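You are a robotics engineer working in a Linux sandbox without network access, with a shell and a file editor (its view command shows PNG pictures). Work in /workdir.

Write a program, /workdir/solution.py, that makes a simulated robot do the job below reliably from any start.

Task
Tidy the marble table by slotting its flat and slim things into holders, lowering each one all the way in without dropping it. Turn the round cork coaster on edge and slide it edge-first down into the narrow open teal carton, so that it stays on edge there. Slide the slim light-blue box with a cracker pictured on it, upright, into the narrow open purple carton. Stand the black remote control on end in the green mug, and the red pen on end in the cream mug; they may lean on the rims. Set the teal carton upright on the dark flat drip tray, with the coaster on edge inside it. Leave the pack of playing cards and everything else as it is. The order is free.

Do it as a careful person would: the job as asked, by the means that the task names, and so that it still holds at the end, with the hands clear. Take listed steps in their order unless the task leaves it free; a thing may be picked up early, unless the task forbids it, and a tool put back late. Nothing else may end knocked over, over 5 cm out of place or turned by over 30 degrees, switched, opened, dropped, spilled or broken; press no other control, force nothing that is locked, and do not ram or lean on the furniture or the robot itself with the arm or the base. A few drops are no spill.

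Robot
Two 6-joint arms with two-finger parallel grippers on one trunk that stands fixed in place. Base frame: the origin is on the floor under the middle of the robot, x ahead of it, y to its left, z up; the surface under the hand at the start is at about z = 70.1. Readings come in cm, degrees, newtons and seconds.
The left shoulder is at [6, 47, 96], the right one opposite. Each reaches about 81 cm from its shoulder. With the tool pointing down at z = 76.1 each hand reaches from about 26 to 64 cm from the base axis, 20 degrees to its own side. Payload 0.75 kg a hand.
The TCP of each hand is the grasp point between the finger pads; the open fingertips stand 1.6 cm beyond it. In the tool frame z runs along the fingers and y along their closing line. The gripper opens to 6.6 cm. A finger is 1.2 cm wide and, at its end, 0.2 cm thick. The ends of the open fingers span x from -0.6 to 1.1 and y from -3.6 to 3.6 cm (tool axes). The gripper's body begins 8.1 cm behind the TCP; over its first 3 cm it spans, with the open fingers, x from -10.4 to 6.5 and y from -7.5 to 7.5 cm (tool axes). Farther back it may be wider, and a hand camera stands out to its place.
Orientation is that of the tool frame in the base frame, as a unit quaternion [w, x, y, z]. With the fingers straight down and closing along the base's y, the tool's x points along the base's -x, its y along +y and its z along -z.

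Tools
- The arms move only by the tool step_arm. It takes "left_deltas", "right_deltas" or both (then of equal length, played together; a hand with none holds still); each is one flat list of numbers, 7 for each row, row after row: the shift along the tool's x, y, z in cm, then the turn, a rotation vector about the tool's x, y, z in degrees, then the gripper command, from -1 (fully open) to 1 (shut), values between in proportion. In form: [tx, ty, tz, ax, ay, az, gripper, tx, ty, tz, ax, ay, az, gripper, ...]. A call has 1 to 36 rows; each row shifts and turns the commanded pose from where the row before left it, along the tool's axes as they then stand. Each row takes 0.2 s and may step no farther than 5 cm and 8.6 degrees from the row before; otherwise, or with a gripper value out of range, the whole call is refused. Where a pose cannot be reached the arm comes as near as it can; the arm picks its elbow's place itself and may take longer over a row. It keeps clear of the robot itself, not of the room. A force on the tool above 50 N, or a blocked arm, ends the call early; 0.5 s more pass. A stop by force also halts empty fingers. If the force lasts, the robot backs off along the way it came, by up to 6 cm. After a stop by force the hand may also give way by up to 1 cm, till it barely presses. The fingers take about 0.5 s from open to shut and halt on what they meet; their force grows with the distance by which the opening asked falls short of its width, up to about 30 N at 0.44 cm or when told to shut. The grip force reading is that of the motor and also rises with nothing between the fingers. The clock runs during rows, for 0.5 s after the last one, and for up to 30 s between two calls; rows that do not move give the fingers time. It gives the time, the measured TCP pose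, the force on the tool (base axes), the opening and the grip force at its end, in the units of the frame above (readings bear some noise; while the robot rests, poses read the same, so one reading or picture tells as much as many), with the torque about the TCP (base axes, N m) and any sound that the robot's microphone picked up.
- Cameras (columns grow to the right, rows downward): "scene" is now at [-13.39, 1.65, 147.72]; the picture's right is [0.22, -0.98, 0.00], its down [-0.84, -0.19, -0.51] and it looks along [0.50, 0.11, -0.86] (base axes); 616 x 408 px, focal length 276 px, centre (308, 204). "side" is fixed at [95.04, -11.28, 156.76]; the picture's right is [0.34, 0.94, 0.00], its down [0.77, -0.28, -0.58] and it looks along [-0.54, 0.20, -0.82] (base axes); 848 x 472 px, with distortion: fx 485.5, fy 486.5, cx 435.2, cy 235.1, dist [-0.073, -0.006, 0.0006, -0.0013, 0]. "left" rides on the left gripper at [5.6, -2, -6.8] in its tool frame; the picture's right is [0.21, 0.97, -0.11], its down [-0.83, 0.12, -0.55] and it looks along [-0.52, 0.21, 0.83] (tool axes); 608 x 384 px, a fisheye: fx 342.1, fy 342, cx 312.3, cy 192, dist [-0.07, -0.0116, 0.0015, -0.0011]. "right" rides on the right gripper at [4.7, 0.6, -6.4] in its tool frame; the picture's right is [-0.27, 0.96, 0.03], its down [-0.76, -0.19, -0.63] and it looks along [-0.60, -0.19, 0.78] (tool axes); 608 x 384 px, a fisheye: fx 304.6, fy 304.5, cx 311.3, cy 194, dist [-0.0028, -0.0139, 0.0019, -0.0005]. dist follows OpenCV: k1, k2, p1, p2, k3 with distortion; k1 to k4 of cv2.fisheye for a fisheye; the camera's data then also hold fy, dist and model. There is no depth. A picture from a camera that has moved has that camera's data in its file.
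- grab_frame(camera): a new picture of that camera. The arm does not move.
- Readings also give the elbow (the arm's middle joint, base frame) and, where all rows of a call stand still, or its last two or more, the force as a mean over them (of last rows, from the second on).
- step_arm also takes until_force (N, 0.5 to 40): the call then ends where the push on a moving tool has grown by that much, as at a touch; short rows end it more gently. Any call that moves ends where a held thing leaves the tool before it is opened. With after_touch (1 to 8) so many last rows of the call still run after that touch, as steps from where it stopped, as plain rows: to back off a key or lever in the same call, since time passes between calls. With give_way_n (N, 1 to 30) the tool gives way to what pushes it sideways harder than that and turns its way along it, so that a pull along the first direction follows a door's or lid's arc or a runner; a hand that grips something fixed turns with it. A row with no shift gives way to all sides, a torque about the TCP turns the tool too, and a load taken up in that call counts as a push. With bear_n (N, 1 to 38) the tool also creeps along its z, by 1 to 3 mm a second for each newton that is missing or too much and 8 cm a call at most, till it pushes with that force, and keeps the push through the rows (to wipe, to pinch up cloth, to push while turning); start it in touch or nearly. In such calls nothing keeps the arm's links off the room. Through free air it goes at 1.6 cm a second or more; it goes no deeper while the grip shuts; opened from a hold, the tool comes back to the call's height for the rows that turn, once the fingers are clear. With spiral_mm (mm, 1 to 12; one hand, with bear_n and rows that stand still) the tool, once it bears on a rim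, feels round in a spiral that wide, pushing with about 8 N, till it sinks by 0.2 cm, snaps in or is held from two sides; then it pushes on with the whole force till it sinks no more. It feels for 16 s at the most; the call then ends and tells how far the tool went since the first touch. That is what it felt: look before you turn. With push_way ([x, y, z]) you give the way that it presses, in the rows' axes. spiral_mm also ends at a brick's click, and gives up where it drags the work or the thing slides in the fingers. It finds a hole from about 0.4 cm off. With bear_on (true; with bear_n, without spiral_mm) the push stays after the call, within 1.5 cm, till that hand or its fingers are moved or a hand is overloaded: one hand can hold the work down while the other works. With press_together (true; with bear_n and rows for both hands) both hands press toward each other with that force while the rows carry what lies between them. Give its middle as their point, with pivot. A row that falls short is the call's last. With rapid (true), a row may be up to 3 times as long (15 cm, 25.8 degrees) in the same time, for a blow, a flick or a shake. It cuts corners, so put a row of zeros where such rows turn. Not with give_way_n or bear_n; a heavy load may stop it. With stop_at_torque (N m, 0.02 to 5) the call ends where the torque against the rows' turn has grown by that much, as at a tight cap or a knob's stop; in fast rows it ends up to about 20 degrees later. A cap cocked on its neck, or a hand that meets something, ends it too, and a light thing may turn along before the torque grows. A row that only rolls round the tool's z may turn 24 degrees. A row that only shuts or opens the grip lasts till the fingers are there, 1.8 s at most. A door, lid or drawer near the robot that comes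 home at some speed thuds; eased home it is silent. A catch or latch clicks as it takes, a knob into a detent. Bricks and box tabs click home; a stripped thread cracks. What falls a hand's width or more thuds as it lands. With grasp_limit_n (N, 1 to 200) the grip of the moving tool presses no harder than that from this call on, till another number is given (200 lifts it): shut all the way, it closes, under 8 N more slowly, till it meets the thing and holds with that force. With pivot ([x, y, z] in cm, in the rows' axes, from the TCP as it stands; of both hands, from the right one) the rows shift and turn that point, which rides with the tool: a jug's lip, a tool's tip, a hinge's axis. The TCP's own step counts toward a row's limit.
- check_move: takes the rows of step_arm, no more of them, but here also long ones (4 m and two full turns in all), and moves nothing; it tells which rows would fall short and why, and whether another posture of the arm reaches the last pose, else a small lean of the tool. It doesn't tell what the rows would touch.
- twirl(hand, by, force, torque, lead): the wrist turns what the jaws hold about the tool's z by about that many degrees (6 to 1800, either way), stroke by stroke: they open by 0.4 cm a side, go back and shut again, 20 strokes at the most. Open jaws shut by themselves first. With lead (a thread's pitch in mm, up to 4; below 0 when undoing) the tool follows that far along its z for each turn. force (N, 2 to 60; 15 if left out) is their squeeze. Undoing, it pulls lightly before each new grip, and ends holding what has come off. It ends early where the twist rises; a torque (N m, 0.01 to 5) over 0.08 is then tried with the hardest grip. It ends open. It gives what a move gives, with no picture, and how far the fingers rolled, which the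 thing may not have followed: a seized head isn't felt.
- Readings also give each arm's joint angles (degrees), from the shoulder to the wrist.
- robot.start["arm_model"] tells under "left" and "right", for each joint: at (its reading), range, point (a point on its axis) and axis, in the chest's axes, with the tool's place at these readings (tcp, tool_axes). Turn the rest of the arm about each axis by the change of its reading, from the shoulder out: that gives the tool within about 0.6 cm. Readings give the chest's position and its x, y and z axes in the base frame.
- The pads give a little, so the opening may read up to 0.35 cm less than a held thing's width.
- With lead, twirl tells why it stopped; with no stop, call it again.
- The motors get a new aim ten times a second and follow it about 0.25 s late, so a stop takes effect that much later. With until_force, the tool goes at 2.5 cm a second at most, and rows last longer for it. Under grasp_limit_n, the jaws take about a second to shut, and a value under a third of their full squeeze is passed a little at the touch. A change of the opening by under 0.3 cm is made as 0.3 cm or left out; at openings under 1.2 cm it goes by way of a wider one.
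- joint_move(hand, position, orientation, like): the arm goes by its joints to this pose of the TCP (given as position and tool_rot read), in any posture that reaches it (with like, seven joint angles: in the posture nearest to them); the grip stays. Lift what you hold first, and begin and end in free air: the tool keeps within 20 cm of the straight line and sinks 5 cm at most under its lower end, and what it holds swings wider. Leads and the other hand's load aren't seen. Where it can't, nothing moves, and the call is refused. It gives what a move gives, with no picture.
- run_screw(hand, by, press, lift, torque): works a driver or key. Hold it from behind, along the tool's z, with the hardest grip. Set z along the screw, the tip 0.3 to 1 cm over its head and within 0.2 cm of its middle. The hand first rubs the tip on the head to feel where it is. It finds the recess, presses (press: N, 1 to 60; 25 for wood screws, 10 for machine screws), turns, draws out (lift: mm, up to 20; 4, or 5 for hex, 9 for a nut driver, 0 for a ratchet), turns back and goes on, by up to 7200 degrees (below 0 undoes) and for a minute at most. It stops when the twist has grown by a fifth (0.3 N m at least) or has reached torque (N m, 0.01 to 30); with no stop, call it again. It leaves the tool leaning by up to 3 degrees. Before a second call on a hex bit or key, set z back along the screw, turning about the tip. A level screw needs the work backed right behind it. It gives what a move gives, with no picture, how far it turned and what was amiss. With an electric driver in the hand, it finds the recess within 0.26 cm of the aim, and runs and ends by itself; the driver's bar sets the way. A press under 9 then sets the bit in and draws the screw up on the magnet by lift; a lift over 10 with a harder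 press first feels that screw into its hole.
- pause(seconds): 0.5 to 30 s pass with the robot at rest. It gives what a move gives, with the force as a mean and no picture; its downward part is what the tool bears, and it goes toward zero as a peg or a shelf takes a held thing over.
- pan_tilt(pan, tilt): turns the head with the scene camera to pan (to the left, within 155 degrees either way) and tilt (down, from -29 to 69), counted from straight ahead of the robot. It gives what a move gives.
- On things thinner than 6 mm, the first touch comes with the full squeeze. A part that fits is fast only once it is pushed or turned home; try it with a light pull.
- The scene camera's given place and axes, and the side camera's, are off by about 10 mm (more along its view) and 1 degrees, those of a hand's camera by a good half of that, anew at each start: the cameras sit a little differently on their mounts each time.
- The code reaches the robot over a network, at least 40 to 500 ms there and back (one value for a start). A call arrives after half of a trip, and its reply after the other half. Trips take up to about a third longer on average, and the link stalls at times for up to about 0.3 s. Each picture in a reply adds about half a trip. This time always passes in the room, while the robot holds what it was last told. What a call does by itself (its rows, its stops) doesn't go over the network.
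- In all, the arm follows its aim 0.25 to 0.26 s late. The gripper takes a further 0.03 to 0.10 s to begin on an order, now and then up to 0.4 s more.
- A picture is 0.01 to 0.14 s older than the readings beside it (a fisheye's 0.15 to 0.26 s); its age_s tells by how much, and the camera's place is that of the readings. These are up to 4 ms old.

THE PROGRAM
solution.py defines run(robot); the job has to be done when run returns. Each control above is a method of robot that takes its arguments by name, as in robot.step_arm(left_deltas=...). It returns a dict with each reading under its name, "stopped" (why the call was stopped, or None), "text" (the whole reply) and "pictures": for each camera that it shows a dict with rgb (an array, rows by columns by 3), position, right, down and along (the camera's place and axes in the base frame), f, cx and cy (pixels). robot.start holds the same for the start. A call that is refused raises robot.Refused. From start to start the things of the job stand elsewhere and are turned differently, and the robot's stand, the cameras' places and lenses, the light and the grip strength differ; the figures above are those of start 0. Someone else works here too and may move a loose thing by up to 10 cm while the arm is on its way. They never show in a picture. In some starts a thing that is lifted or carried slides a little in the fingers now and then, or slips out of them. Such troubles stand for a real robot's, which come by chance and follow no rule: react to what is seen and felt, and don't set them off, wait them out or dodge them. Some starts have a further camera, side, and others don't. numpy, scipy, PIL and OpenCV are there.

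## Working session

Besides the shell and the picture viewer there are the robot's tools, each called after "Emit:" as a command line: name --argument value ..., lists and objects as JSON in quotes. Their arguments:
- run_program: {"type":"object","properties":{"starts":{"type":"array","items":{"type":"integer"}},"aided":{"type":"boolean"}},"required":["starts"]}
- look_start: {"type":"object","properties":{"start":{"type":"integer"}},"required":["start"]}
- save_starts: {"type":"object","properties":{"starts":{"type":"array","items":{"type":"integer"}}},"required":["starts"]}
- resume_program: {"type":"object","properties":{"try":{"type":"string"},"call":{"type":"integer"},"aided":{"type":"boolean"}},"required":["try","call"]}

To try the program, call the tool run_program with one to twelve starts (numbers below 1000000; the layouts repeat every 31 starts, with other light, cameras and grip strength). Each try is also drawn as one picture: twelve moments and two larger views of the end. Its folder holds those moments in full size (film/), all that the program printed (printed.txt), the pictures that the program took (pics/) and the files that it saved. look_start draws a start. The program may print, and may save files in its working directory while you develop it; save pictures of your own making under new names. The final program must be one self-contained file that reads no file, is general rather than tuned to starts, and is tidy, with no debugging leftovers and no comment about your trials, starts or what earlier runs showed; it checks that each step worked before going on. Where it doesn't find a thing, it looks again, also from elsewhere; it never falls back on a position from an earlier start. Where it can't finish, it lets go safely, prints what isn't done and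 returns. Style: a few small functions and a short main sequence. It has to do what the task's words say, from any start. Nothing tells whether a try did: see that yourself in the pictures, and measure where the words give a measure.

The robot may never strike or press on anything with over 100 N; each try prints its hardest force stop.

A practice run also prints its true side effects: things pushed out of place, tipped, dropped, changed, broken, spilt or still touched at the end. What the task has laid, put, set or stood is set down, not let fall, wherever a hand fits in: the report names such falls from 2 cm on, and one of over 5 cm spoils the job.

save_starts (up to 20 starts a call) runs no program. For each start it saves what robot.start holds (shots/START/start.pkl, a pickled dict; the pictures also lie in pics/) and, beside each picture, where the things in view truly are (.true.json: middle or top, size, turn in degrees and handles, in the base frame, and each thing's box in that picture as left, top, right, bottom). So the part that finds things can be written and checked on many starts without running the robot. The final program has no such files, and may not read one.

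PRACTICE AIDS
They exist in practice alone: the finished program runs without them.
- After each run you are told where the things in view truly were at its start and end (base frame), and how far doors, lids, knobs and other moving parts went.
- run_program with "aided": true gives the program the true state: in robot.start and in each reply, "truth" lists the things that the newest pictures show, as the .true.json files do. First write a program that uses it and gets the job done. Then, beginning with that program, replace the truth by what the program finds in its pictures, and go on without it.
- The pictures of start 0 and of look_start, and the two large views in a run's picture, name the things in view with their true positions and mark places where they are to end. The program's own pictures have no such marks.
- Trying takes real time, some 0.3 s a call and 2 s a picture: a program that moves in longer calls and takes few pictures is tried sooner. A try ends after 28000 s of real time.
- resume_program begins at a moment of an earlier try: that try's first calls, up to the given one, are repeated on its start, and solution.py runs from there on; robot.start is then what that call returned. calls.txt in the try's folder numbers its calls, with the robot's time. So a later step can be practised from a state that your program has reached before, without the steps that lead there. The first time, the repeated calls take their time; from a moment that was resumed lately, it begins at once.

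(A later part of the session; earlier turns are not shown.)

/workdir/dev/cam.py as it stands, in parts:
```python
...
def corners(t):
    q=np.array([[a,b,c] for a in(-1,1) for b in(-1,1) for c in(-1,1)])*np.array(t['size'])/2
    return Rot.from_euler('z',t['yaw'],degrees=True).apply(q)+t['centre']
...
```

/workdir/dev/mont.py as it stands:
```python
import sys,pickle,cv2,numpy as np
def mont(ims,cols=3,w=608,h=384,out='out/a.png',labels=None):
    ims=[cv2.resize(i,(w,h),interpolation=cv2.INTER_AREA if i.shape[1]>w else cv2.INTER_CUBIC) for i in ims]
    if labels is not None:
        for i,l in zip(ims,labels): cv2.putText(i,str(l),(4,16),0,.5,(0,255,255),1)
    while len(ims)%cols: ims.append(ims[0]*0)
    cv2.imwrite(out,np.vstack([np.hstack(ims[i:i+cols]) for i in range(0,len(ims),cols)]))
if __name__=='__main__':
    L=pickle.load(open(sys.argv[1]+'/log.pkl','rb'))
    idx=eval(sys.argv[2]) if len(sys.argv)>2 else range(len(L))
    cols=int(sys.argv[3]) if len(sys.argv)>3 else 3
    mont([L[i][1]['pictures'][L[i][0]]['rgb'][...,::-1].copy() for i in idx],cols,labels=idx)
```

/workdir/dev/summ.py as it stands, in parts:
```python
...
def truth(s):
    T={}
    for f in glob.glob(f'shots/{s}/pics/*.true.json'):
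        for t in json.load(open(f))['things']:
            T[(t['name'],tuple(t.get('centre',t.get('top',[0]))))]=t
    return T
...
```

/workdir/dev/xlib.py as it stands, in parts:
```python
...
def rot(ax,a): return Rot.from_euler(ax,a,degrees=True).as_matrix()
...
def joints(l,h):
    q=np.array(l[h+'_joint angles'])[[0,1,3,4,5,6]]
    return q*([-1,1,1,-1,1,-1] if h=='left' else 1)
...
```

Emit:
run_program --starts '[0,1,8,22]' --aided true

```text
start 0: the program ran to its end; ended at 299 s after 178 calls; force stops 0; side effects: none; picture: runs/006_start0/film.png
truly, at the start (base frame, cm): remote control middle [34.2, -9.4, 71.0], turned -1.0 degrees; pen middle [29.0, 21.5, 70.6], turned -50.0 degrees; mug top [61.1, -9.9, 70.8], turned 2.0 degrees; coaster middle [43.4, 30.2, 77.7], turned -86.0 degrees; tea carton top [39.2, 8.2, 70.4], turned 166.0 degrees; cracker box middle [30.3, 51.9, 76.2], turned 158.0 degrees; tea carton top [43.4, 30.2, 70.4], turned 4.0 degrees; peppermint tea box middle [39.2, 8.2, 73.8], turned 166.0 degrees; drip tray middle [67.9, 18.5, 70.9], turned -75.0 degrees; pack of cards middle [44.0, -2.9, 80.5], turned -86.0 degrees; berry tea box middle [43.4, 30.2, 73.8], turned 4.0 degrees; mug middle [47.3, -2.6, 74.9], turned 4.0 degrees; embossed glass middle [52.9, 47.5, 75.5], turned -51.0 degrees; mug middle [44.9, -26.2, 74.9], turned -83.0 degrees; embossed glass middle [65.2, 38.8, 75.5], turned 25.0 degrees; embossed glass middle [51.3, 60.7, 75.5], turned -121.0 degrees
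truly, at the end (base frame, cm): remote control middle [34.2, -9.4, 71.0], turned -1.0 degrees; pen middle [29.0, 21.5, 70.6], turned -50.0 degrees; mug top [61.1, -9.9, 70.8], turned 2.0 degrees; coaster middle [43.4, 30.2, 77.7], turned -86.0 degrees; tea carton top [39.2, 8.2, 70.4], turned 166.0 degrees; cracker box middle [30.3, 51.9, 76.2], turned 158.0 degrees; peppermint tea box middle [39.2, 8.2, 73.8], turned 166.0 degrees; drip tray middle [67.9, 18.5, 70.9], turned -75.0 degrees; pack of cards middle [44.0, -2.9, 80.5], turned -86.0 degrees; mug middle [47.3, -2.6, 74.9], turned 4.0 degrees; mug middle [44.9, -26.2, 74.9], turned -83.0 degrees; mug middle [62.9, -9.8, 74.9], turned 2.0 degrees; folded paper middle [70.6, -6.8, 70.7], its own corners [[70.2, -0.5, 71.4], [70.4, -13.2, 70.2], [71.1, -13.2, 70.2], [70.7, -0.5, 71.4]], 100% lying open; crisp box middle [59.7, -31.1, 72.2], turned -113.0 degrees; embossed glass middle [51.3, 60.7, 75.5], turned -121.0 degrees; embossed glass middle [52.9, 47.5, 75.5], turned -51.0 degrees
truly, parts that move: tea box flap turns from 0 (shut) to 160 (open) degrees: 85.3 at the start, 85.3 to 85.3 on the way, 85.3 at the end

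start 1: the program ran to its end; ended at 307 s after 182 calls; force stops 0; side effects: none; picture: runs/006_start1/film.png
truly, at the start (base frame, cm): remote control middle [31.5, -4.7, 71.1], turned -150.0 degrees; mug top [38.1, -30.0, 70.9], turned 38.0 degrees; pen middle [25.6, 11.8, 70.7], turned 126.0 degrees; mug top [58.7, -8.1, 70.9], turned 118.0 degrees; coaster middle [38.7, 31.7, 78.3], turned -83.0 degrees; tea carton top [39.0, 16.5, 70.5], turned -138.0 degrees; cracker box middle [33.8, 55.0, 76.7], turned -134.0 degrees; tea carton top [38.7, 31.7, 70.5], turned 7.0 degrees; peppermint tea box middle [39.0, 16.5, 74.1], turned -138.0 degrees; drip tray middle [63.6, 21.8, 70.9], turned -179.0 degrees; pack of cards middle [41.0, -1.3, 80.7], turned -83.0 degrees; mug middle [44.2, -0.9, 75.0], turned 7.0 degrees; berry tea box middle [38.7, 31.7, 74.1], turned 7.0 degrees; embossed glass middle [50.6, 45.9, 75.1], turned -48.0 degrees; mug middle [57.9, -6.5, 75.0], turned 118.0 degrees; mug middle [39.5, -28.9, 75.0], turned 38.0 degrees
truly, at the end (base frame, cm): remote control middle [31.5, -4.7, 71.1], turned -150.0 degrees; mug top [38.1, -30.0, 70.9], turned 38.0 degrees; pen middle [25.6, 11.8, 70.7], turned 126.0 degrees; mug top [58.7, -8.1, 70.9], turned 118.0 degrees; coaster middle [38.7, 31.7, 78.3], turned -83.0 degrees; tea carton top [39.0, 16.5, 70.5], turned -138.0 degrees; cracker box middle [33.8, 55.0, 76.7], turned -134.0 degrees; tea carton top [38.7, 31.7, 70.5], turned 7.0 degrees; peppermint tea box middle [39.0, 16.5, 74.1], turned -138.0 degrees; drip tray middle [63.6, 21.8, 70.9], turned -179.0 degrees; pack of cards middle [41.0, -1.3, 80.7], turned -83.0 degrees; mug middle [44.2, -0.9,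 75.0], turned 7.0 degrees; mug middle [57.9, -6.5, 75.0], turned 118.0 degrees; mug middle [39.5, -28.9, 75.0], turned 38.0 degrees; embossed glass middle [50.6, 45.9, 75.1], turned -48.0 degrees; folded paper middle [67.7, -3.9, 70.8], its own corners [[67.0, 2.3, 71.5], [67.8, -10.3, 70.2], [68.5, -10.2, 70.2], [67.5, 2.4, 71.5]], 100% lying open

start 8: the program ran to its end; ended at 286 s after 178 calls; force stops 0; side effects: none; picture: runs/006_start8/film.png
truly, at the start (base frame, cm): remote control middle [22.7, -15.4, 72.1], turned -179.0 degrees; mug top [39.9, -26.9, 71.9], turned 157.0 degrees; pen middle [28.0, 5.0, 71.7], turned -143.0 degrees; mug top [55.6, -10.0, 71.9], turned 138.0 degrees; coaster middle [33.6, 24.8, 78.9], turned -84.0 degrees; tea carton top [39.8, 6.4, 71.5], turned 82.0 degrees; cracker box middle [22.8, 37.5, 77.4], turned 177.0 degrees; tea carton top [33.6, 24.8, 71.5], turned 6.0 degrees; peppermint tea box middle [39.8, 6.4, 74.9], turned 82.0 degrees; drip tray middle [60.3, 21.0, 72.0], turned 27.0 degrees; pack of cards middle [35.5, -8.2, 81.6], turned -84.0 degrees; mug middle [38.7, -7.9, 76.0], turned 6.0 degrees; berry tea box middle [33.6, 24.8, 74.9], turned 6.0 degrees; mug middle [38.2, -26.2, 76.0], turned 157.0 degrees; embossed glass middle [55.6, 36.2, 76.5], turned 56.0 degrees; mug middle [54.3, -8.8, 76.0], turned 138.0 degrees
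truly, at the end (base frame, cm): remote control middle [22.7, -15.4, 72.1], turned -179.0 degrees; mug top [39.9, -26.9, 71.9], turned 157.0 degrees; pen middle [28.0, 5.0, 71.7], turned -143.0 degrees; mug top [55.6, -10.0, 71.9], turned 138.0 degrees; coaster middle [33.6, 24.8, 78.9], turned -84.0 degrees; tea carton top [39.8, 6.4, 71.5], turned 82.0 degrees; cracker box middle [22.8, 37.5, 77.4], turned 177.0 degrees; tea carton top [33.6, 24.8, 71.5], turned 6.0 degrees; peppermint tea box middle [39.8, 6.4, 74.9], turned 82.0 degrees; drip tray middle [60.3, 21.0, 72.0], turned 27.0 degrees; pack of cards middle [35.5, -8.2, 81.6], turned -84.0 degrees; mug middle [38.7, -7.9, 76.0], turned 6.0 degrees; mug middle [38.2, -26.2, 76.0], turned 157.0 degrees; mug middle [54.3, -8.8, 76.0], turned 138.0 degrees; embossed glass middle [44.8, 63.1, 76.5], turned -72.0 degrees; folded paper middle [62.2, -11.2, 71.8], its own corners [[61.5, -4.9, 72.5], [62.2, -17.5, 71.3], [62.9, -17.5, 71.3], [62.0, -4.9, 72.5]], 100% lying open

start 22: the program ran to its end; ended at 242 s after 175 calls; force stops 0; side effects: none; picture: runs/006_start22/film.png
truly, at the start (base frame, cm): remote control middle [27.3, -14.6, 71.3], turned 175.0 degrees; mug top [43.5, -37.4, 71.1], turned 19.0 degrees; pen middle [29.8, 15.1, 70.9], turned -73.0 degrees; coaster middle [40.6, 23.7, 78.2], turned -87.0 degrees; tea carton top [39.0, 6.1, 70.7], turned -78.0 degrees; cracker box middle [42.6, 34.3, 76.7], turned 162.0 degrees; tea carton top [40.6, 23.7, 70.7], turned 3.0 degrees; peppermint tea box middle [39.0, 6.1, 74.2], turned -78.0 degrees; drip tray middle [64.9, 12.6, 71.2], turned -146.0 degrees; pack of cards middle [41.0, -9.4, 80.9], turned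 -87.0 degrees; mug middle [44.3, -9.2, 75.2], turned 3.0 degrees; berry tea box middle [40.6, 23.7, 74.2], turned 3.0 degrees; mug middle [58.7, -11.0, 75.2], turned 123.0 degrees; mug middle [45.2, -36.8, 75.2], turned 19.0 degrees; embossed glass middle [56.4, 40.9, 75.8], turned -6.0 degrees; embossed glass middle [63.6, 33.1, 75.8], turned 15.0 degrees
truly, at the end (base frame, cm): remote control middle [27.3, -14.6, 71.3], turned 175.0 degrees; mug top [43.5, -37.4, 71.1], turned 19.0 degrees; pen middle [29.8, 15.1, 70.9], turned -73.0 degrees; coaster middle [40.6, 23.7, 78.2], turned -87.0 degrees; tea carton top [39.0, 6.1, 70.7], turned -78.0 degrees; cracker box middle [42.6, 34.3, 76.7], turned 162.0 degrees; tea carton top [40.6, 23.7, 70.7], turned 3.0 degrees; peppermint tea box middle [39.0, 6.1, 74.2], turned -78.0 degrees; drip tray middle [64.9, 12.6, 71.2], turned -146.0 degrees; pack of cards middle [41.0, -9.4, 80.9], turned -87.0 degrees; mug middle [45.2, -36.8, 75.2], turned 19.0 degrees; mug middle [44.3, -9.2, 75.2], turned 3.0 degrees; mug middle [58.7, -11.0, 75.2], turned 123.0 degrees; crisp box middle [61.2, -40.5, 72.6], turned -107.0 degrees; folded paper middle [67.6, -13.5, 71.0], its own corners [[67.2, -7.2, 71.7], [67.3, -19.9, 70.5], [68.0, -19.9, 70.5], [67.7, -7.2, 71.7]], 100% lying open; embossed glass middle [46.2, 61.6, 75.8], turned -59.0 degrees
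```

```bash
cd /workdir; cat > dev/e4.py <<'E'
import sys; sys.path.insert(0,'dev')
from xlib import *
def levers(q):
    # horizontal lever arms: upper arm, forearm, tool (radial), and tool lever about joints 3, 4
    A=rot('z',0);B=rot('y',q[1]+q[2]);C=B@rot('z',q[3]);R=C@rot('y',q[4]);z=R[:,2];g=np.array([0,0,-1])
    return np.sin(np.radians(q[1]+11.3)),B[0,2],z[0],np.cross(z,g)@B[:,2],np.cross(z,g)@C[:,1]
tiles=[np.full((300,500,3),255,np.uint8) for _ in range(6)]
cols=[(255,0,0),(0,160,0),(0,0,255),(0,0,0)]
for s,col in zip((0,1,8,22),cols):
    D=pickle.load(open(f'runs/006_start{s}/joints.pkl','rb'))
    for h in ('left','right'):
        Q=np.array([d[1] for d in D if d[0]==h]);M=np.array([joints(d[2],h) for d in D if d[0]==h])
        E=(M-Q)[1:];dM=np.diff(M,axis=0);Lv=np.array([levers(q) for q in M[1:]])
        tau=np.c_[0*Lv[:,0],Lv[:,:3]@[1,.65,.17],Lv[:,1:3]@[1,.26],Lv[:,3],Lv[:,4],0*Lv[:,0]]
        o=[]
        for j in range(6):
            ok=np.abs(dM[:,j])>.25;sg=np.sign(dM[ok,j]);t=tau[ok,j]
            A=np.c_[sg,t,sg*abs(t)] if j in (1,2,3,4) else np.c_[sg]
            c=np.linalg.lstsq(A,-E[ok,j],rcond=None)[0];o.append(f'{c} {np.std(A@c+E[ok,j]):.2f}')
            for tt,e,d in zip(t,E[ok,j],dM[ok,j]): cv2.circle(tiles[j],(int(250+(tt if j in(1,2,3,4) else np.clip(d/5,-1.5,1.5))*140),int(150-e*60)),2,col,-1 if d>0 else 1)
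        print(s,h[0],*o)
for t in tiles: cv2.line(t,(0,150),(500,150),(200,200,200));cv2.line(t,(250,0),(250,300),(200,200,200))
cv2.imwrite('out/a.png',np.vstack([np.hstack(tiles[:3]),np.hstack(tiles[3:])]))
E
python3 dev/e4.py
```

```text
0 l [0.15] 0.09 [ 0.12 -0.77  0.72] 0.40 [ 0.94  0.07 -0.55] 0.24 [0.18 0.66 0.11] 0.24 [0.26 0.24 0.25] 0.18 [0.26] 0.25
0 r [0.13] 0.11 [ 0.95 -0.14  0.08] 0.32 [ 0.44 -0.27  0.02] 0.23 [ 0.18  0.54 -0.03] 0.31 [ 0.28 -0.02 -0.07] 0.24 [0.22] 0.32
1 l [0.14] 0.14 [ 1.93 -0.26 -1.06] 0.47 [ 0.92  0.   -0.52] 0.44 [0.15 0.58 0.13] 0.22 [ 0.35 -0.3  -0.22] 0.24 [0.24] 0.27
1 r [0.13] 0.12 [-0.85 -0.6   1.51] 0.21 [ 2.48  0.25 -2.06] 0.38 [0.07 0.63 0.31] 0.25 [ 0.09 -0.39  0.5 ] 0.27 [0.2] 0.28
8 l [0.14] 0.16 [ 0.86 -0.36  0.08] 0.18 [0.39 0.01 0.  ] 0.23 [ 0.29  0.93 -0.12] 0.46 [0.19 0.11 0.34] 0.25 [0.25] 0.48
8 r [0.12] 0.13 [ 0.5  -0.36  0.44] 0.11 [ 0.94 -0.01 -0.69] 0.31 [ 0.2   0.99 -0.21] 0.28 [ 0.28 -0.1   0.04] 0.30 [0.22] 0.37
22 l [0.16] 0.12 [ 0.41 -0.53  0.63] 0.18 [-1.47 -0.14  1.98] 0.26 [0.24 0.84 0.02] 0.21 [0.21 0.33 0.15] 0.22 [0.25] 0.26
22 r [0.18] 0.10 [ 0.14 -0.48  0.69] 0.21 [ 1.13  0.27 -0.87] 0.37 [0.21 0.45 0.06] 0.25 [ 0.26 -0.42 -0.47] 0.27 [0.13] 0.20
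```

View /workdir/out/a.png

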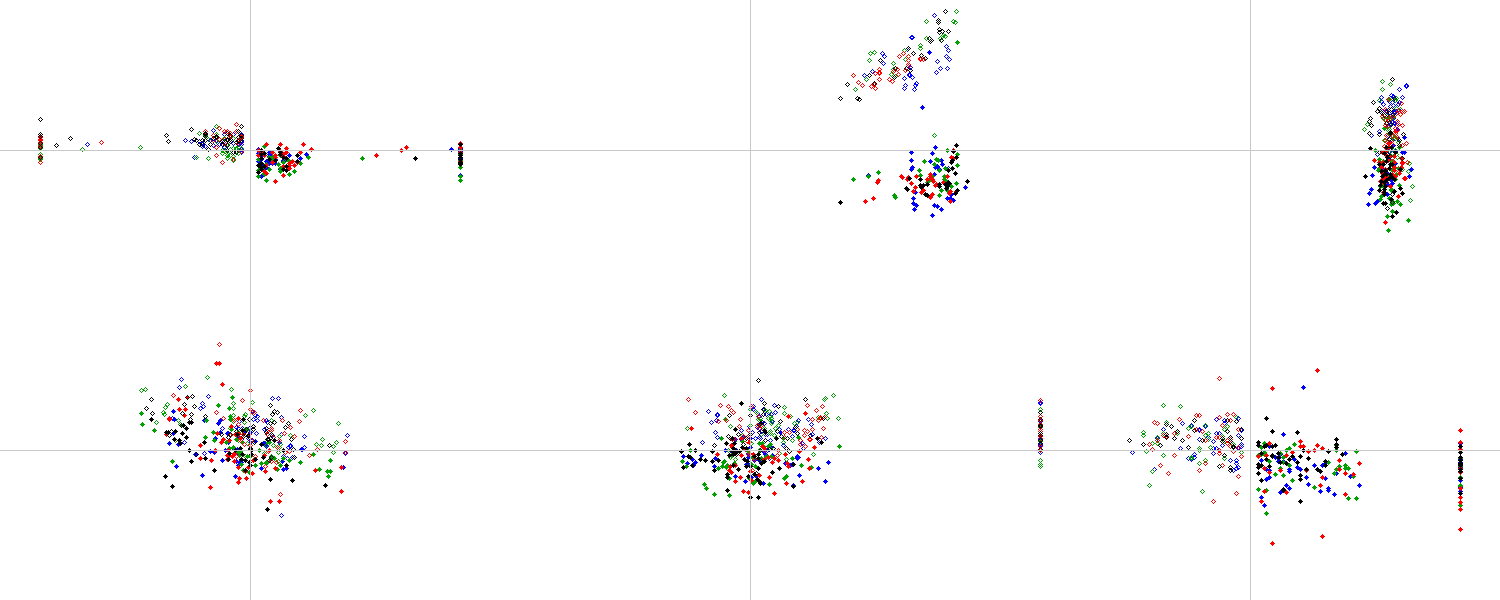

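```bash
cd /workdir; mkdir -p src; cat > src/a_geometry.py <<'E'
"""Tidy the marble table: slot the coaster, cracker box, remote and pen into their holders.

Lengths are in cm, angles in degrees, poses are 4x4 matrices in the base frame.
"""
from itertools import product

import cv2
import numpy as np
from numpy.linalg import inv, norm
from scipy.spatial import ConvexHull
from scipy.spatial.transform import Rotation

X, Y, Z = 0, 1, 2


# ---------------------------------------------------------------- poses and kinematics

def turn(axis, angle):
    """Rotation about one axis; an array of angles gives a stack of them."""
    a = np.radians(np.asarray(angle, float))
    pose = np.tile(np.eye(4), a.shape + (1, 1))
    i, j = (axis + 1) % 3, (axis + 2) % 3
    pose[..., i, i] = pose[..., j, j] = np.cos(a)
    pose[..., j, i], pose[..., i, j] = np.sin(a), -np.sin(a)
    return pose


def shift(x=0.0, y=0.0, z=0.0):
    """Translation; arrays give a stack of them."""
    pose = np.tile(np.eye(4), np.broadcast(x, y, z).shape + (1, 1))
    pose[..., X, 3], pose[..., Y, 3], pose[..., Z, 3] = x, y, z
    return pose


def nudge(step):
    """The pose for a shift and a rotation vector (six numbers)."""
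    pose = np.eye(4)
    pose[:3, :3], pose[:3, 3] = cv2.Rodrigues(np.radians(step[3:6]))[0], step[:3]
    return pose


def step_between(first, second):
    """The six numbers that lead from one pose to another, in the axes of the first."""
    step = inv(first) @ second
    return np.r_[step[:3, 3], Rotation.from_matrix(step[:3, :3]).as_rotvec(degrees=True)]


def place(pose, points):
    """Points as seen from outside a pose (or from outside each of a stack of poses)."""
    return points @ np.swapaxes(pose[..., :3, :3], -1, -2) + pose[..., None, :3, 3]


def unit(vectors):
    return vectors / (norm(vectors, axis=-1, keepdims=True) + 1e-9)


def wrap(angle):
    return (angle + 180) % 360 - 180


SHOULDER = {"left": np.array([6.0, 47.0, 96.0]), "right": np.array([6.0, -47.0, 96.0])}
UPPER_ARM, ELBOW_OFFSET, FOREARM, HAND = 30.0, 6.0, 30.0, 20.0
JOINT_MIN = np.array([-120.0, -60.0, 30.0, -170.0, 8.0, -170.0])
JOINT_MAX = np.array([120.0, 68.0, 165.0, 170.0, 122.0, 170.0])


def links(side, q):
    """Poses of the elbow, the wrist and the tool for joint angles q."""
    q = np.moveaxis(np.asarray(q), -1, 0)
    elbow = (shift(*SHOULDER[side]) @ turn(Z, q[0]) @ turn(Y, q[1])
             @ shift(ELBOW_OFFSET, 0, UPPER_ARM) @ turn(Y, q[2]))
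    wrist = elbow @ shift(z=FOREARM) @ turn(Z, q[3]) @ turn(Y, q[4])
    return elbow, wrist, wrist @ turn(Z, q[5]) @ shift(z=HAND)


def tool_pose(side, q):
    return links(side, q)[2]


def joints_for(side, pose):
    """Joint angles (elbow up, wrist bent forward) for tool poses; NaN beyond reach."""
    w = pose[..., :3, 3] - HAND * pose[..., :3, Z] - SHOULDER[side]
    span, upper = norm(w, axis=-1), np.hypot(UPPER_ARM, ELBOW_OFFSET)
    waist = np.degrees(np.arctan2(w[..., Y], w[..., X]))
    slope = np.arccos(w[..., Z] / span)
    with np.errstate(invalid="ignore"):
        rise = np.arccos((upper**2 + span**2 - FOREARM**2) / (2 * upper * span))
        drop = np.arccos((FOREARM**2 + span**2 - upper**2) / (2 * FOREARM * span))
        shoulder = np.degrees(slope - rise - np.arctan2(ELBOW_OFFSET, UPPER_ARM))
        pitch = np.degrees(slope + drop)
        m = turn(Y, -pitch) @ turn(Z, -waist) @ pose
        wrist = np.degrees([np.arctan2(m[..., Y, Z], m[..., X, Z]),
                            np.arccos(np.clip(m[..., Z, Z], -1, 1)),
                            np.arctan2(m[..., Z, Y], -m[..., Z, X])])
    return np.stack([waist, shoulder, pitch - shoulder, *wrist], axis=-1)


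def joint_room(q):
    """Degrees left to the nearest joint limit; negative where the posture cannot be taken."""
    return np.nan_to_num(np.minimum(q - JOINT_MIN, JOINT_MAX - q).min(-1), nan=-99.0)


def read_joints(reply, side):
    """The six joint angles of a reply, counted the same way round for both arms."""
    q = np.array(reply[f"{side}_joint angles"])[[0, 1, 3, 4, 5, 6]]
    return q * [-1, 1, 1, -1, 1, -1] if side == "left" else q


def read_pose(reply, side):
    pose = shift(*reply[f"{side}_position"])
    pose[:3, :3] = Rotation.from_quat(np.roll(reply[f"{side}_tool_rot"], -1)).as_matrix()
    return pose


E
cat > src/c_view.py <<'E'
# ---------------------------------------------------------------- pictures

# Hue (from, to), saturation (from, to) and brightness (from, to) against the grey marble.
COLOURS = {
    "red": (-32, 22, 0.20, 9, 0.15, 9),
    "purple": (32, 85, 0.14, 9, 0.08, 9),
    "light blue": (95, 130, 0.18, 0.66, 0.30, 9),
    "navy": (118, 152, 0.42, 9, 0.08, 9),
    "slate": (125, 200, 0.09, 0.50, -1, 0.62),
    "teal": (166, 202, 0.30, 9, 0.15, 9),
    "green": (204, 245, 0.20, 9, 0.08, 9),
    "cork": (-75, -36, 0.32, 9, 0.25, 9),
    "cream": (-88, -35, 0.08, 0.36, 0.42, 9),
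    "card": (-88, -25, 0.08, 0.34, 0.08, 1.3),
    "black": (-200, 200, -1, 0.16, -1, 0.56),
}


def ramp(value, low, high, softness):
    """1 between low and high, falling off softly to 0 outside."""
    return np.clip(0.5 + np.minimum(value - low, high - value) / softness, 0, 1)


class View:
    """One picture: its lens, its stated pose and how much each pixel has of each colour."""

    def __init__(self, camera, picture):
        self.camera = camera
        self.focal = np.array([picture["f"], picture.get("fy", picture["f"])])
        self.centre = np.array([picture["cx"], picture["cy"]]) - 0.5
        self.fisheye = np.r_[1, picture["dist"]][::-1] if camera in SHOULDER else None
        self.stated = shift(*picture["position"])
        axes = np.array([picture["right"], picture["down"], picture["along"]]).T
        self.stated[:3, :3] = Rotation.from_matrix(axes).as_matrix()
        rgb = cv2.GaussianBlur(picture["rgb"].astype(np.float32), (0, 0), 0.8)
        self.size = np.array(rgb.shape[1::-1])
        self.rays = self.coarse_rays()
        rgb /= self.marble(rgb[::2, ::2])
        self.log = np.log(rgb + 0.08)
        a, b = self.log[..., 0] - self.log[..., 1], self.log[..., 2] - self.log[..., 1]
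        hue, saturation, light = np.degrees(np.arctan2(b, a)), np.hypot(a, b), rgb.mean(2)
        self.colours = np.stack([
            ramp(np.abs(wrap(hue - (h0 + h1) / 2)), -99, (h1 - h0) / 2, 8)
            * ramp(saturation, s0, s1, 0.06) * ramp(light, l0, l1, 0.12)
            for h0, h1, s0, s1, l0, l1 in COLOURS.values()], axis=-1)

    def project(self, points):
        """Pixels of points given in the camera's axes."""
        radius = np.hypot(points[..., X], points[..., Y]) + 1e-9
        bent = self.bend(np.minimum(np.arctan2(radius, points[..., Z]), 1.4))
        return points[..., :2] * (bent / radius)[..., None] * self.focal + self.centre

    def bend(self, angle):
        if self.fisheye is None:
            return np.tan(angle)
        return angle * np.polyval(self.fisheye, angle**2)

    def coarse_rays(self):
        """Lines of sight of every second pixel, in the camera's axes."""
        grid = np.stack(np.meshgrid(*(np.arange(0, n, 2) for n in self.size)), axis=-1)
        flat = (grid - self.centre) / self.focal
        angles = np.linspace(0, 1.4, 200)
        angle = np.interp(norm(flat, axis=-1), self.bend(angles), angles)[..., None]
        return np.concatenate([unit(flat) * np.sin(angle), np.cos(angle)], -1).astype(np.float32)

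    def marble(self, rgb):
        """The colour of the table top: the commonest bright, greyish one below the horizon."""
        light = rgb.mean(2)
        greyish = (np.ptp(rgb, axis=2) < 0.35 * light) & (light > 55) & (light < 200)
        rays = self.rays @ self.stated[:3, :3].T
        reach = (self.stated[Z, 3] - TABLE_HEIGHT) / np.maximum(-rays[..., Z], 1e-3)
        ahead = self.stated[X, 3] + reach * rays[..., X]
        on_table = greyish & (ahead > 20) & (ahead < 80)
        return np.median(rgb[on_table if on_table.sum() > 500 else light >= np.median(light)], 0)

    def pixels(self, points):
        """Row and column of points in the camera's axes, and whether they are in the picture."""
        uv = np.rint(self.project(points)).astype(int)
        inside = ((uv >= 2) & (uv < self.size - 2)).all(-1)
        uv = np.clip(uv, 0, self.size - 1)
        return uv[..., 1], uv[..., 0], inside


E
cat > dev/e5.py <<'E'
import sys,pickle; sys.path.insert(0,'dev')
from mont import mont
exec(open('src/a_geometry.py').read()+'TABLE_HEIGHT=70.5\n'+open('src/c_view.py').read())
PAL=np.array([(0,0,255),(200,0,160),(255,170,120),(200,30,0),(110,110,0),(220,220,0),(0,200,0),(0,130,255),(170,255,255),(60,90,120),(0,0,0)])
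def lab(v):
    c=v.colours*np.r_[np.ones(9),.95,.9];return np.where(c.max(2,keepdims=True)>.45,PAL[c.argmax(2)],170).astype(np.uint8)
if __name__=='__main__':
  ims=[]
  for s,c in ((1,'scene'),(3,'right'),(12,'right'),(13,'scene'),(20,'left'),(26,'right'),(30,'right'),(35,'right')):
    p=pickle.load(open(f'shots/{s}/start.pkl','rb'))['pictures'][c];v=View(c,p);ims+=[p['rgb'][...,::-1].copy(),lab(v)]
  mont(ims,4,480,304)
E
python3 dev/e5.py
```

```text
(no output)
```

View /workdir/out/a.png

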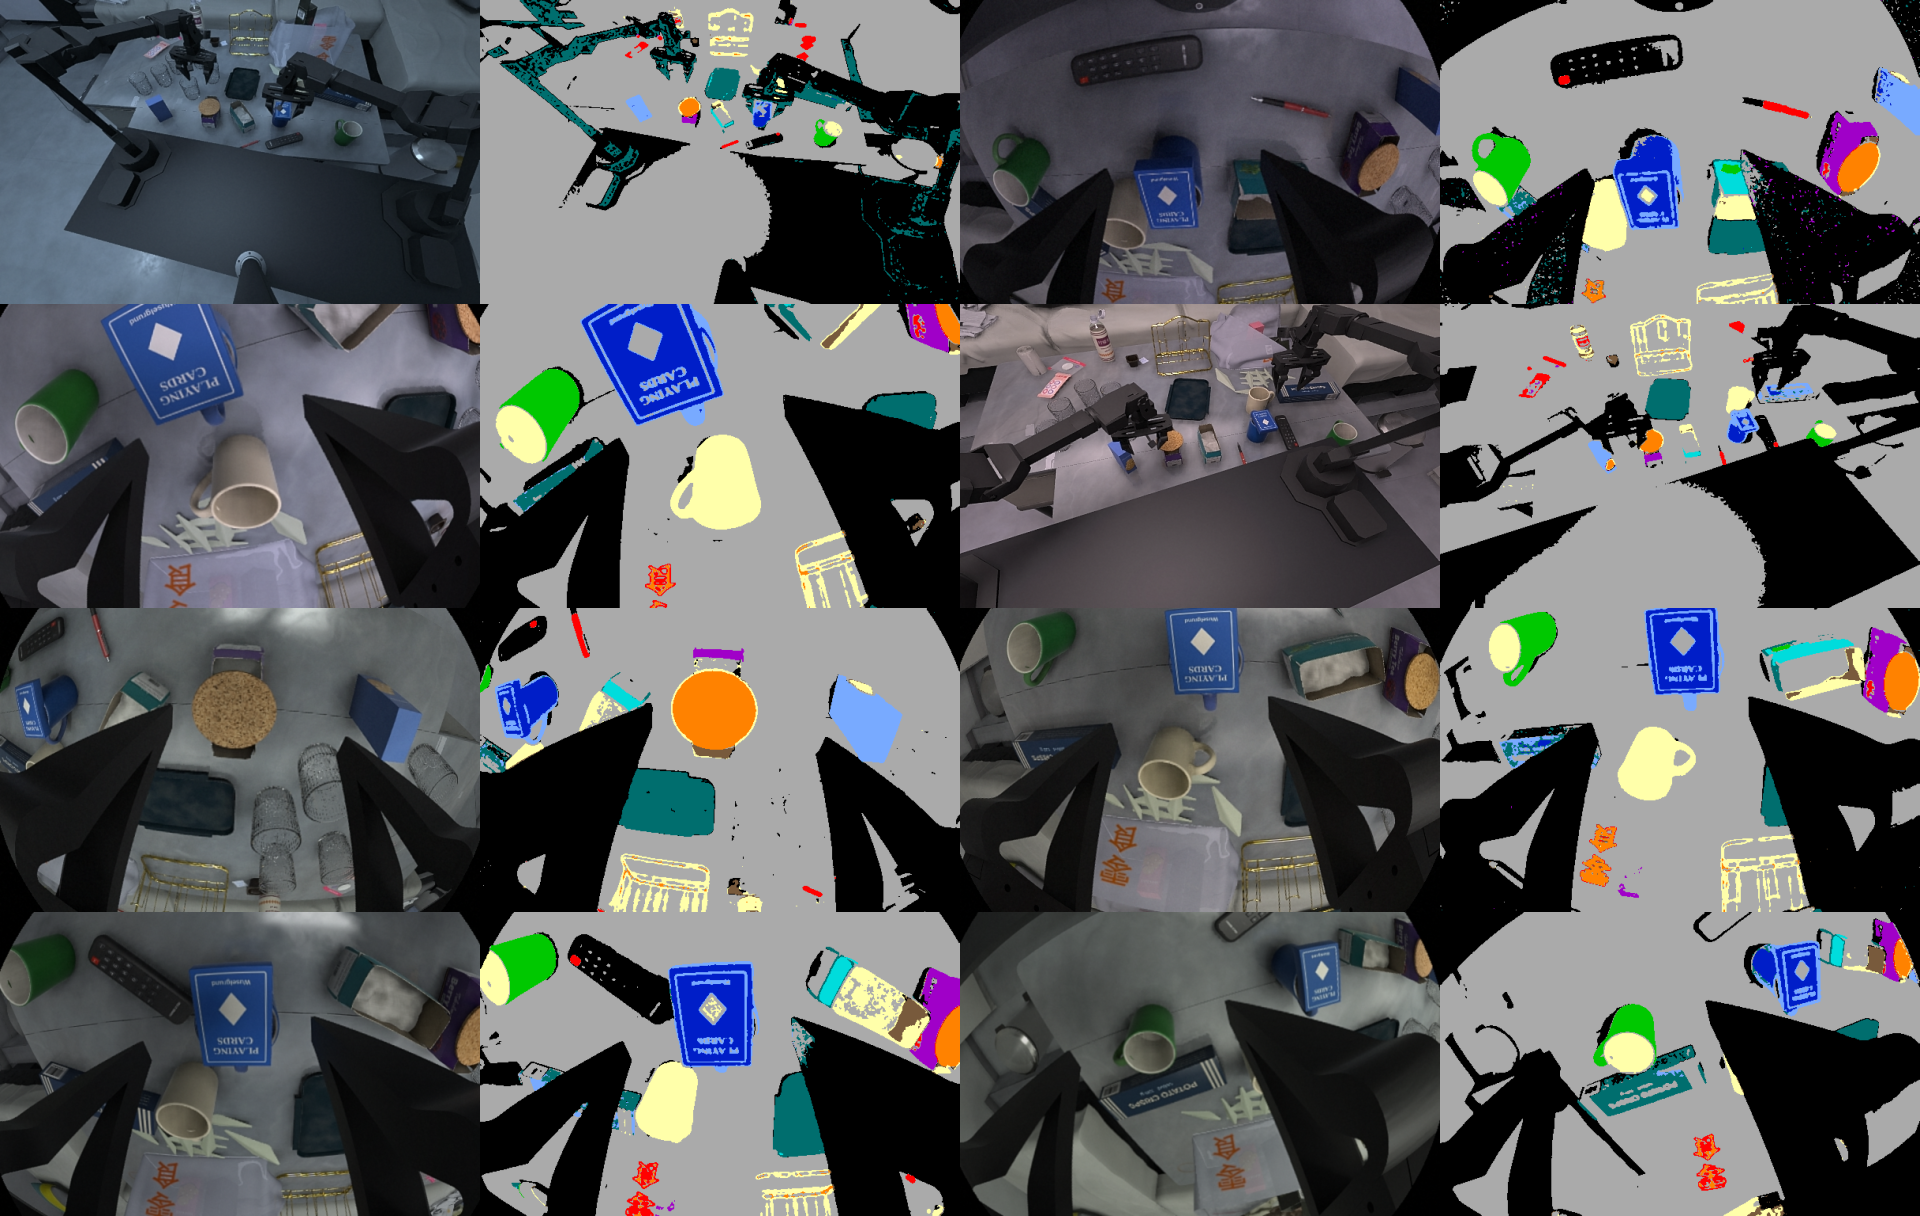

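```bash
cd /workdir; cat > src/b_shapes.py <<'E'
# ---------------------------------------------------------------- shapes

# Hue (from, to), saturation (from, to) and brightness (from, to) against the grey marble.
COLOURS = {
    "red": (-32, 22, 0.20, 9, 0.15, 9),
    "purple": (32, 85, 0.14, 9, 0.08, 9),
    "light blue": (95, 130, 0.18, 0.66, 0.25, 9),
    "navy": (118, 152, 0.42, 9, 0.08, 9),
    "slate": (125, 200, 0.09, 0.50, -1, 0.62),
    "teal": (166, 202, 0.30, 9, 0.15, 9),
    "green": (204, 245, 0.20, 9, 0.08, 9),
    "cork": (-75, -36, 0.32, 9, 0.20, 9),
    "cream": (-88, -35, 0.08, 0.36, 0.35, 9),
    "card": (-88, -25, 0.08, 0.34, 0.08, 9),
    "black": (-200, 200, -1, 0.16, -1, 0.58),
}
COLOUR_INDEX = {None: -1, **{name: i for i, name in enumerate(COLOURS)}}


class Shape:
    """A convex body. paint is its colour, or a function of a point and its face's normal."""

    def __init__(self, corners, paint=None, halo=0.0):
        hull = ConvexHull(corners)
        self.corners = hull.points[hull.vertices]
        self.planes = np.unique(hull.equations.round(4), axis=0)
        self.middle = (self.corners.min(0) + self.corners.max(0)) / 2
        self.size = np.ptp(self.corners, axis=0)
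        self.paint = paint if callable(paint) else lambda point, normal: paint
        self.sample_faces(hull, halo)
        self.sample_edges(hull)

    def sample_faces(self, hull, halo, count=400):
        """Spread points over the faces, and a halo of points round a flat body."""
        random = np.random.default_rng(0)
        facets = hull.points[hull.simplices]
        area = norm(np.cross(facets[:, 1] - facets[:, 0], facets[:, 2] - facets[:, 0]), axis=1)
        chosen = np.searchsorted(area.cumsum() / area.sum(), (np.arange(count) + 0.5) / count)
        self.points = np.einsum("nk,nki->ni", random.dirichlet([1, 1, 1], count), facets[chosen])
        self.normals = hull.equations[chosen, :3]
        self.colours = np.array([COLOUR_INDEX[self.paint(*sample)]
                                 for sample in zip(self.points, self.normals)])
        waist = self.points[np.abs(self.normals[:, Z]) < 0.7] - self.middle
        waist = waist[::max(1, len(waist) // 40)] if halo else waist[:0]
        self.halo = self.middle + waist * (1 + 2 * halo / self.size) * [1, 1, 0]

    def sample_edges(self, hull, spacing=0.5):
        """Spread points along the border of each face, anticlockwise as seen from outside."""
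        samples = []
        for facet, k in product(range(len(hull.simplices)), range(3)):
            own, other = hull.equations[[facet, hull.neighbors[facet, k]], :3]
            apex, start, end = hull.points[np.roll(hull.simplices[facet], -k)]
            if own @ other > 0.9999:
                continue
            way = unit(end - start) * np.sign(np.cross(end - start, apex - start) @ own)
            count = int(np.clip(round(norm(end - start) / spacing), 1, 30))
            for part in (np.arange(count) + 0.5) / count:
                point = start + part * (end - start)
                colour, beyond = self.paint(point, own), self.paint(point, other)
                border = beyond not in (colour, None)
                samples.append((point, way, own, other, COLOUR_INDEX[colour], border))
        self.edges = [np.array(column) for column in zip(*samples)]

    def gap(self, points):
        """How far points lie outside the body (negative inside)."""
        return (points @ self.planes[:, :3].T + self.planes[:, 3]).max(-1)

    def hit(self, eye, rays):
        """Distance at which each ray from the eye enters the body (inf if it misses)."""
        slope = rays @ self.planes[:, :3].T + 1e-9
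        crossing = -(self.planes[:, :3] @ eye + self.planes[:, 3]) / slope
        enter = np.where(slope < 0, crossing, 0).max(-1)
        return np.where(enter < np.where(slope > 0, crossing, np.inf).min(-1), enter, np.inf)


def block(xs, ys, zs):
    return np.array(list(product(xs, ys, zs)), float)


def slab(length, width, zs, radius=0.0):
    """Corners of a centred rectangle with rounded corners at each of the heights zs."""
    angles = np.radians(np.arange(0, 360, 15) + 7.5)
    ring = np.c_[np.cos(angles), np.sin(angles)]
    ring = radius * 1.006 * ring + np.sign(ring) * (np.array([length, width]) / 2 - radius)
    return np.array([(x, y, z) for z in zs for x, y in ring])


def carton(colour):
    def paint(point, normal):
        if abs(normal[Z]) > 0.9:
            return "card" if normal[Z] > 0 else None
        return None if abs(normal[X]) > 0.7 and normal[Z] < 0.05 else colour
    return Shape(np.r_[slab(13.3, 6.2, [0, 4.7]), slab(12.4, 5.4, [7.5])], paint)


def mug(colour):
    def paint(point, normal):
        return "cream" if normal[Z] > 0.9 else colour
    return Shape(slab(7.8, 7.8, [0.2, 9.5], 3.9), paint)


def pen():
    def paint(point, normal):
        return "red" if point[X] < 1.8 else "black" if point[X] < 5.2 else None
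    return Shape(place(shift(z=0.5) @ turn(Y, 90), slab(1, 1, [-6.4, 7.1], 0.5)), paint, halo=0.8)


def finger(sign):
    """The tapering end of a finger, measured from its pad."""
    sections = np.r_[block([-0.4, 0.8], [0, 0.2], [1.6]), block([-2.2, 2.6], [0.5, 2.2], [-3.0])]
    return Shape(sections * [1, sign, 1], lambda point, normal: "black" if point[Z] > -2 else None)


SHAPES = {
    "coaster": Shape(slab(9.6, 9.6, [0, 0.6], 4.8), "cork"),
    "purple carton": carton("purple"),
    "teal carton": carton("teal"),
    "cards": Shape(slab(9.3, 6.5, [0, 1.85]), "navy"),
    "blue mug": mug("navy"),
    "green mug": mug("green"),
    "cream mug": mug("cream"),
    "cracker box": Shape(slab(6.72, 3.83, [0, 12.5]), "light blue"),
    "tray": Shape(slab(24.9, 16.5, [0, 1.5], 2.5), "slate", halo=1.5),
    "remote": Shape(slab(17.5, 4.4, [0.3, 1.5], 1.2), "black", halo=1.2),
    "pen": pen(),
}
FINGERS = {sign: finger(sign) for sign in (-1, 1)}
KNUCKLES = {sign: Shape(block([-2.6, 3.0], [0.5 * sign, 2.8 * sign], [-3.0, -7.3]))
            for sign in (-1, 1)}
PALM = [Shape(block([-3.2, 3.2], [-7.5, 7.5], [-7.3, -9.7])),
        Shape(block([-3.2, 3.2], [-3.2, 3.2], [-9.7, -22.5])),
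        Shape(block([-10.6, -3.2], [-2.4, 2.4], [-9.0, -13.6]))]
ARM = Shape(block([-3, 3], [-3.5, 3.5], [-2, 31]))
PLATFORM = Shape(block([-22, 18], [-60, 60], [75.2, 83.4]))


E
python3 - <<'E'
import re
s=open('/workdir/src/c_view.py').read()
s=re.sub(r'# Hue \(from.*?\n}\n\n\n','',s,flags=re.S)
s=s.replace("0.35 * light","0.5 * light")
s=s.replace("""        self.colours = np.stack([""","""        light /= np.clip(surroundings(light), 0.85, 1.7)
        self.colours = np.stack([""")
s=s.replace('''class View:''','''def surroundings(light):
    """The brightness of the background, with dark things closed over."""
    small = cv2.resize(light, None, fx=0.125, fy=0.125, interpolation=cv2.INTER_AREA)
    closed = cv2.morphologyEx(small, cv2.MORPH_CLOSE, np.ones((11, 11), np.uint8))
    return cv2.resize(cv2.GaussianBlur(closed, (0, 0), 1), light.shape[::-1])


class View:''')
open('/workdir/src/c_view.py','w').write(s)
E
cat >> src/c_view.py <<'E'
def depth_map(view, shape, pose):
    """Distance to a body along every second pixel's line of sight; pose is in the camera's axes."""
    middle = place(pose, shape.middle)[0]
    cone = 1 - (0.55 * norm(shape.size) / norm(middle))**2
    near = view.rays @ unit(middle) > (np.sqrt(cone) if cone > 0 else -1)
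    depth, back = np.full(near.shape, np.inf, np.float32), inv(pose)
    depth[near] = shape.hit(back[:3, 3], view.rays[near] @ back[:3, :3].T)
    return depth


def likeness(view, shape, poses, cover):
    """For poses in the camera's axes: the share of the body that shows its colours less the share
    that does not, and the share in view. cover is the depth of whatever may hide it."""
    painted = (shape.colours >= 0) & (shape.colours != COLOUR_INDEX["card"])
    points, colours = place(poses, shape.points[painted]), shape.colours[painted]
    distance = norm(points, axis=-1)
    normals = shape.normals[painted] @ np.swapaxes(poses[..., :3, :3], -1, -2)
    area = np.maximum(-(normals * points).sum(-1), 0) / distance**3
    row, column, inside = view.pixels(points)
    share = area / (area.sum(-1, keepdims=True) + 1e-9)
    share *= inside & (cover[row // 2, column // 2] > distance - 0.4)
    match = (share * (2 * view.colours[row, column, colours] - 1)).sum(-1)
    if len(shape.halo):
        halo = place(poses, shape.halo)
        row, column, inside = view.pixels(halo)
        bare = inside & np.isinf(cover[row // 2, column // 2])
        match -= (bare * view.colours[row, column, np.bincount(colours).argmax()]).mean(-1)
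    return match, share.sum(-1)


def find_edges(view, shape, pose, cover, reach):
    """Look for the body's outline within reach pixels of where the pose puts it.

    Gives the points of the body, the pixels found for them, the normals there and weights."""
    points, ways, own, other, colours, border = shape.edges
    sight = points - inv(pose)[:3, 3]
    seen = place(pose, points)
    row, column, inside = view.pixels(seen)
    use = (((own * sight).sum(1) < 0) & (border | ((other * sight).sum(1) > 0)) & (colours >= 0)
           & inside & (cover[row // 2, column // 2] > norm(seen, axis=1) - 0.4))
    if use.sum() < 4:
        return None
    pixels = view.project(seen[use])
    along = unit(view.project(place(pose, points[use] + 0.02 * ways[use])) - pixels)
    normals = along[:, ::-1] * [-1, 1]
    steps = np.arange(-reach - 5, reach + 6)
    lines = (pixels[:, None] + steps[:, None] * normals[:, None]).astype(np.float32)
    log = cv2.remap(view.log, lines, None, cv2.INTER_LINEAR, borderMode=cv2.BORDER_REPLICATE)
    column, row = np.moveaxis(np.clip(np.rint(lines).astype(int), 0, view.size - 1), -1, 0)
    colour = view.colours[row, column, colours[use, None]]
    contrast = norm(np.gradient(log, axis=1), axis=-1)
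    ending = cv2.filter2D(colour, -1, np.array([[1, 1, 1, 0.5, 0, -0.5, -1, -1, -1]]) / 3.5)
    merit = np.clip(ending, 0, 1) * contrast / (contrast + 0.03)
    merit *= (contrast >= np.roll(contrast, 1, 1)) & (contrast >= np.roll(contrast, -1, 1))
    best = (merit * np.exp(-0.5 * (steps / reach)**2))[:, 5:-5].argmax(1) + 5
    each = np.arange(len(best))
    before, peak, after = (contrast[each, best + k] for k in (-1, 0, 1))
    offset = steps[best] + np.clip((after - before) / (4 * peak - 2 * before - 2 * after + 1e-9), -1, 1)
    weight = merit[each, best]
    return points[use], pixels + offset[:, None] * normals, normals, weight * (weight > 0.15)


E
cat > dev/lib.py <<'E'
import sys,pickle,glob,json,time; sys.path.insert(0,'/workdir/dev')
from mont import mont
TABLE_HEIGHT=70.5
for f in sorted(glob.glob('/workdir/src/*.py')): exec(compile(open(f).read(),f,'exec'))
np.set_printoptions(precision=2,suppress=True,linewidth=200)
def true_poses(things):
    "name -> (pose with origin at foot, scale)"
    out={};mugs=[]
    for t in things:
        n=t['name']
        if n=='mug':
            if 'top' in t: p=np.array(t['top'])-[0,0,.7]
            else: p=np.r_[np.array(t['centre'][:2])-1.8*turn(Z,t['yaw'])[:2,0],t['foot_top_z'][0]]
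            if all(norm(p-m)>2 for m in mugs): mugs.append(p)
        M={'remote control':('remote',90,1),'pen':('pen',0,None),'coaster':('coaster',0,0),'cracker box':('cracker box',90,2),'peppermint tea box':('teal carton',0,0),'berry tea box':('purple carton',0,0),'drip tray':('tray',0,0),'pack of cards':('cards',90,1)}
        if n in M:
            k,a,i=M[n];nom={'remote':17.5,'coaster':9.6,'cracker box':12.5,'teal carton':13.45,'purple carton':13.45,'tray':24.9,'cards':9.3}
            out[k]=(shift(*t['centre'][:2],t['centre'][2]-t['size'][2]/2)@turn(Z,t['yaw']+a),1 if i is None else t['size'][i]/nom[k])
    if 'cards' in out and len(mugs)==3:
        c=out['cards'][0][:3,3];mugs.sort(key=lambda m:norm((m-c)[:2]));o=sorted(mugs[1:],key=lambda m:m[0]+m[1])
        for k,m in (('blue mug',mugs[0]),('green mug',o[0]),('cream mug',o[1])): out[k]=(shift(*m),1)
    return out
def layout(s):
    from summ import truth
    th=[]
    for k in (s%31,s%31+31):
        if k<40: th+=list(truth(k).values())
    return th
def sc(s): return np.diag([s,s,s,1.])
E
cat > dev/e6.py <<'E'
exec(open('/workdir/dev/lib.py').read())
from scipy.optimize import least_squares
rng=np.random.default_rng(0)
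def fitcam(c,p,l,TP):
    v=View(c,p);T=read_pose(l,c);C=v.stated.copy();w=l[c+'_width']
    fing=np.min([depth_map(v,S[sg],inv(C)@T@shift(y=sg*w/2)) for sg in(-1,1) for S in (FINGERS,KNUCKLES)],0)
    fing=cv2.erode(fing,np.ones((15,15),np.uint8))
    P={k:a@sc(b) for k,(a,b) in TP.items()}
    def covers(C):
        D={k:depth_map(v,SHAPES[k],inv(C)@P[k]) for k in P};pl=depth_map(v,PLATFORM,inv(C))
        return {k:np.min([fing,pl]+[D[j] for j in D if j!=k],0) for k in P}
    free=np.minimum(fing,depth_map(v,PLATFORM,inv(C)))
    best=np.zeros((1,6))
    for s in (1,.5,.25,.12):
        cand=np.r_[best,(best[:,None]+rng.normal(size=(len(best),120//len(best),6))*[.4,.4,.4,3,3,3]*s).reshape(-1,6)]
        Ci=inv(np.array([C@nudge(d) for d in cand]))
        sco=sum(likeness(v,SHAPES[k],Ci@P[k],free)[0] for k in P if k not in('blue mug',))
        best=cand[np.argsort(-sco)[:5]]
    d=best[0];cov=covers(C@nudge(d))
    for reach in (10,5,3,3):
        E={k:find_edges(v,SHAPES[k],inv(C@nudge(d))@P[k],cov[k],reach) for k in P if k not in('cards','blue mug')};E={k:e for k,e in E.items() if e}
        def res(d):
            Ci=inv(C@nudge(d));return np.concatenate([((v.project(place(Ci@P[k],e[0]))-e[1])*e[2]).sum(1)*e[3] for k,e in E.items()]+[d*[1,1,1,.2,.2,.2]])
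        so=least_squares(res,d,loss='cauchy');d=so.x
    sig=np.sqrt(np.diag(inv(so.jac.T@so.jac)))
    E={k:find_edges(v,SHAPES[k],inv(C@nudge(d))@P[k],cov[k],7) for k in P}
    return v,C@nudge(d),{k:e for k,e in E.items() if e},sig,P
def draw(p,v,C,E,P,z=2):
    im=cv2.resize(p['rgb'][...,::-1],None,fx=z,fy=z)
    for k,e in E.items():
        for u,f,w in zip(v.project(place(inv(C)@P[k],e[0])),e[1],e[3]):
            cv2.circle(im,tuple(((u+.5)*z).astype(int)),1,(0,255,255),-1)
            if w>0: cv2.circle(im,tuple(((f+.5)*z).astype(int)),1,(0,0,255),-1)
    return im
if __name__=='__main__':
  for s in map(int,sys.argv[1:]):
    L=pickle.load(open(f'runs/006_start{s}/log.pkl','rb'));TP=true_poses(layout(s)+sum([r['truth'] for c,r,l in L],[]));out=[];ims=[]
    for i,(c,r,l) in enumerate(L):
        if c=='scene':continue
        v,C,E,sig,P=fitcam(c,r['pictures'][c],l,TP);out.append((i,c,C,v.stated,E,sig,P))
        if i%10==0: ims.append(draw(r['pictures'][c],v,C,E,P))
    pickle.dump(out,open(f'out/fit{s}.pkl','wb'));mont(ims,2,912,576,out=f'out/fit{s}.png')
E
export OMP_NUM_THREADS=1; time (python3 dev/e6.py 0 1 & python3 dev/e6.py 8 22; wait)
```

```text
real	0m41.146s
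user	1m20.892s
sys	0m0.430s
```

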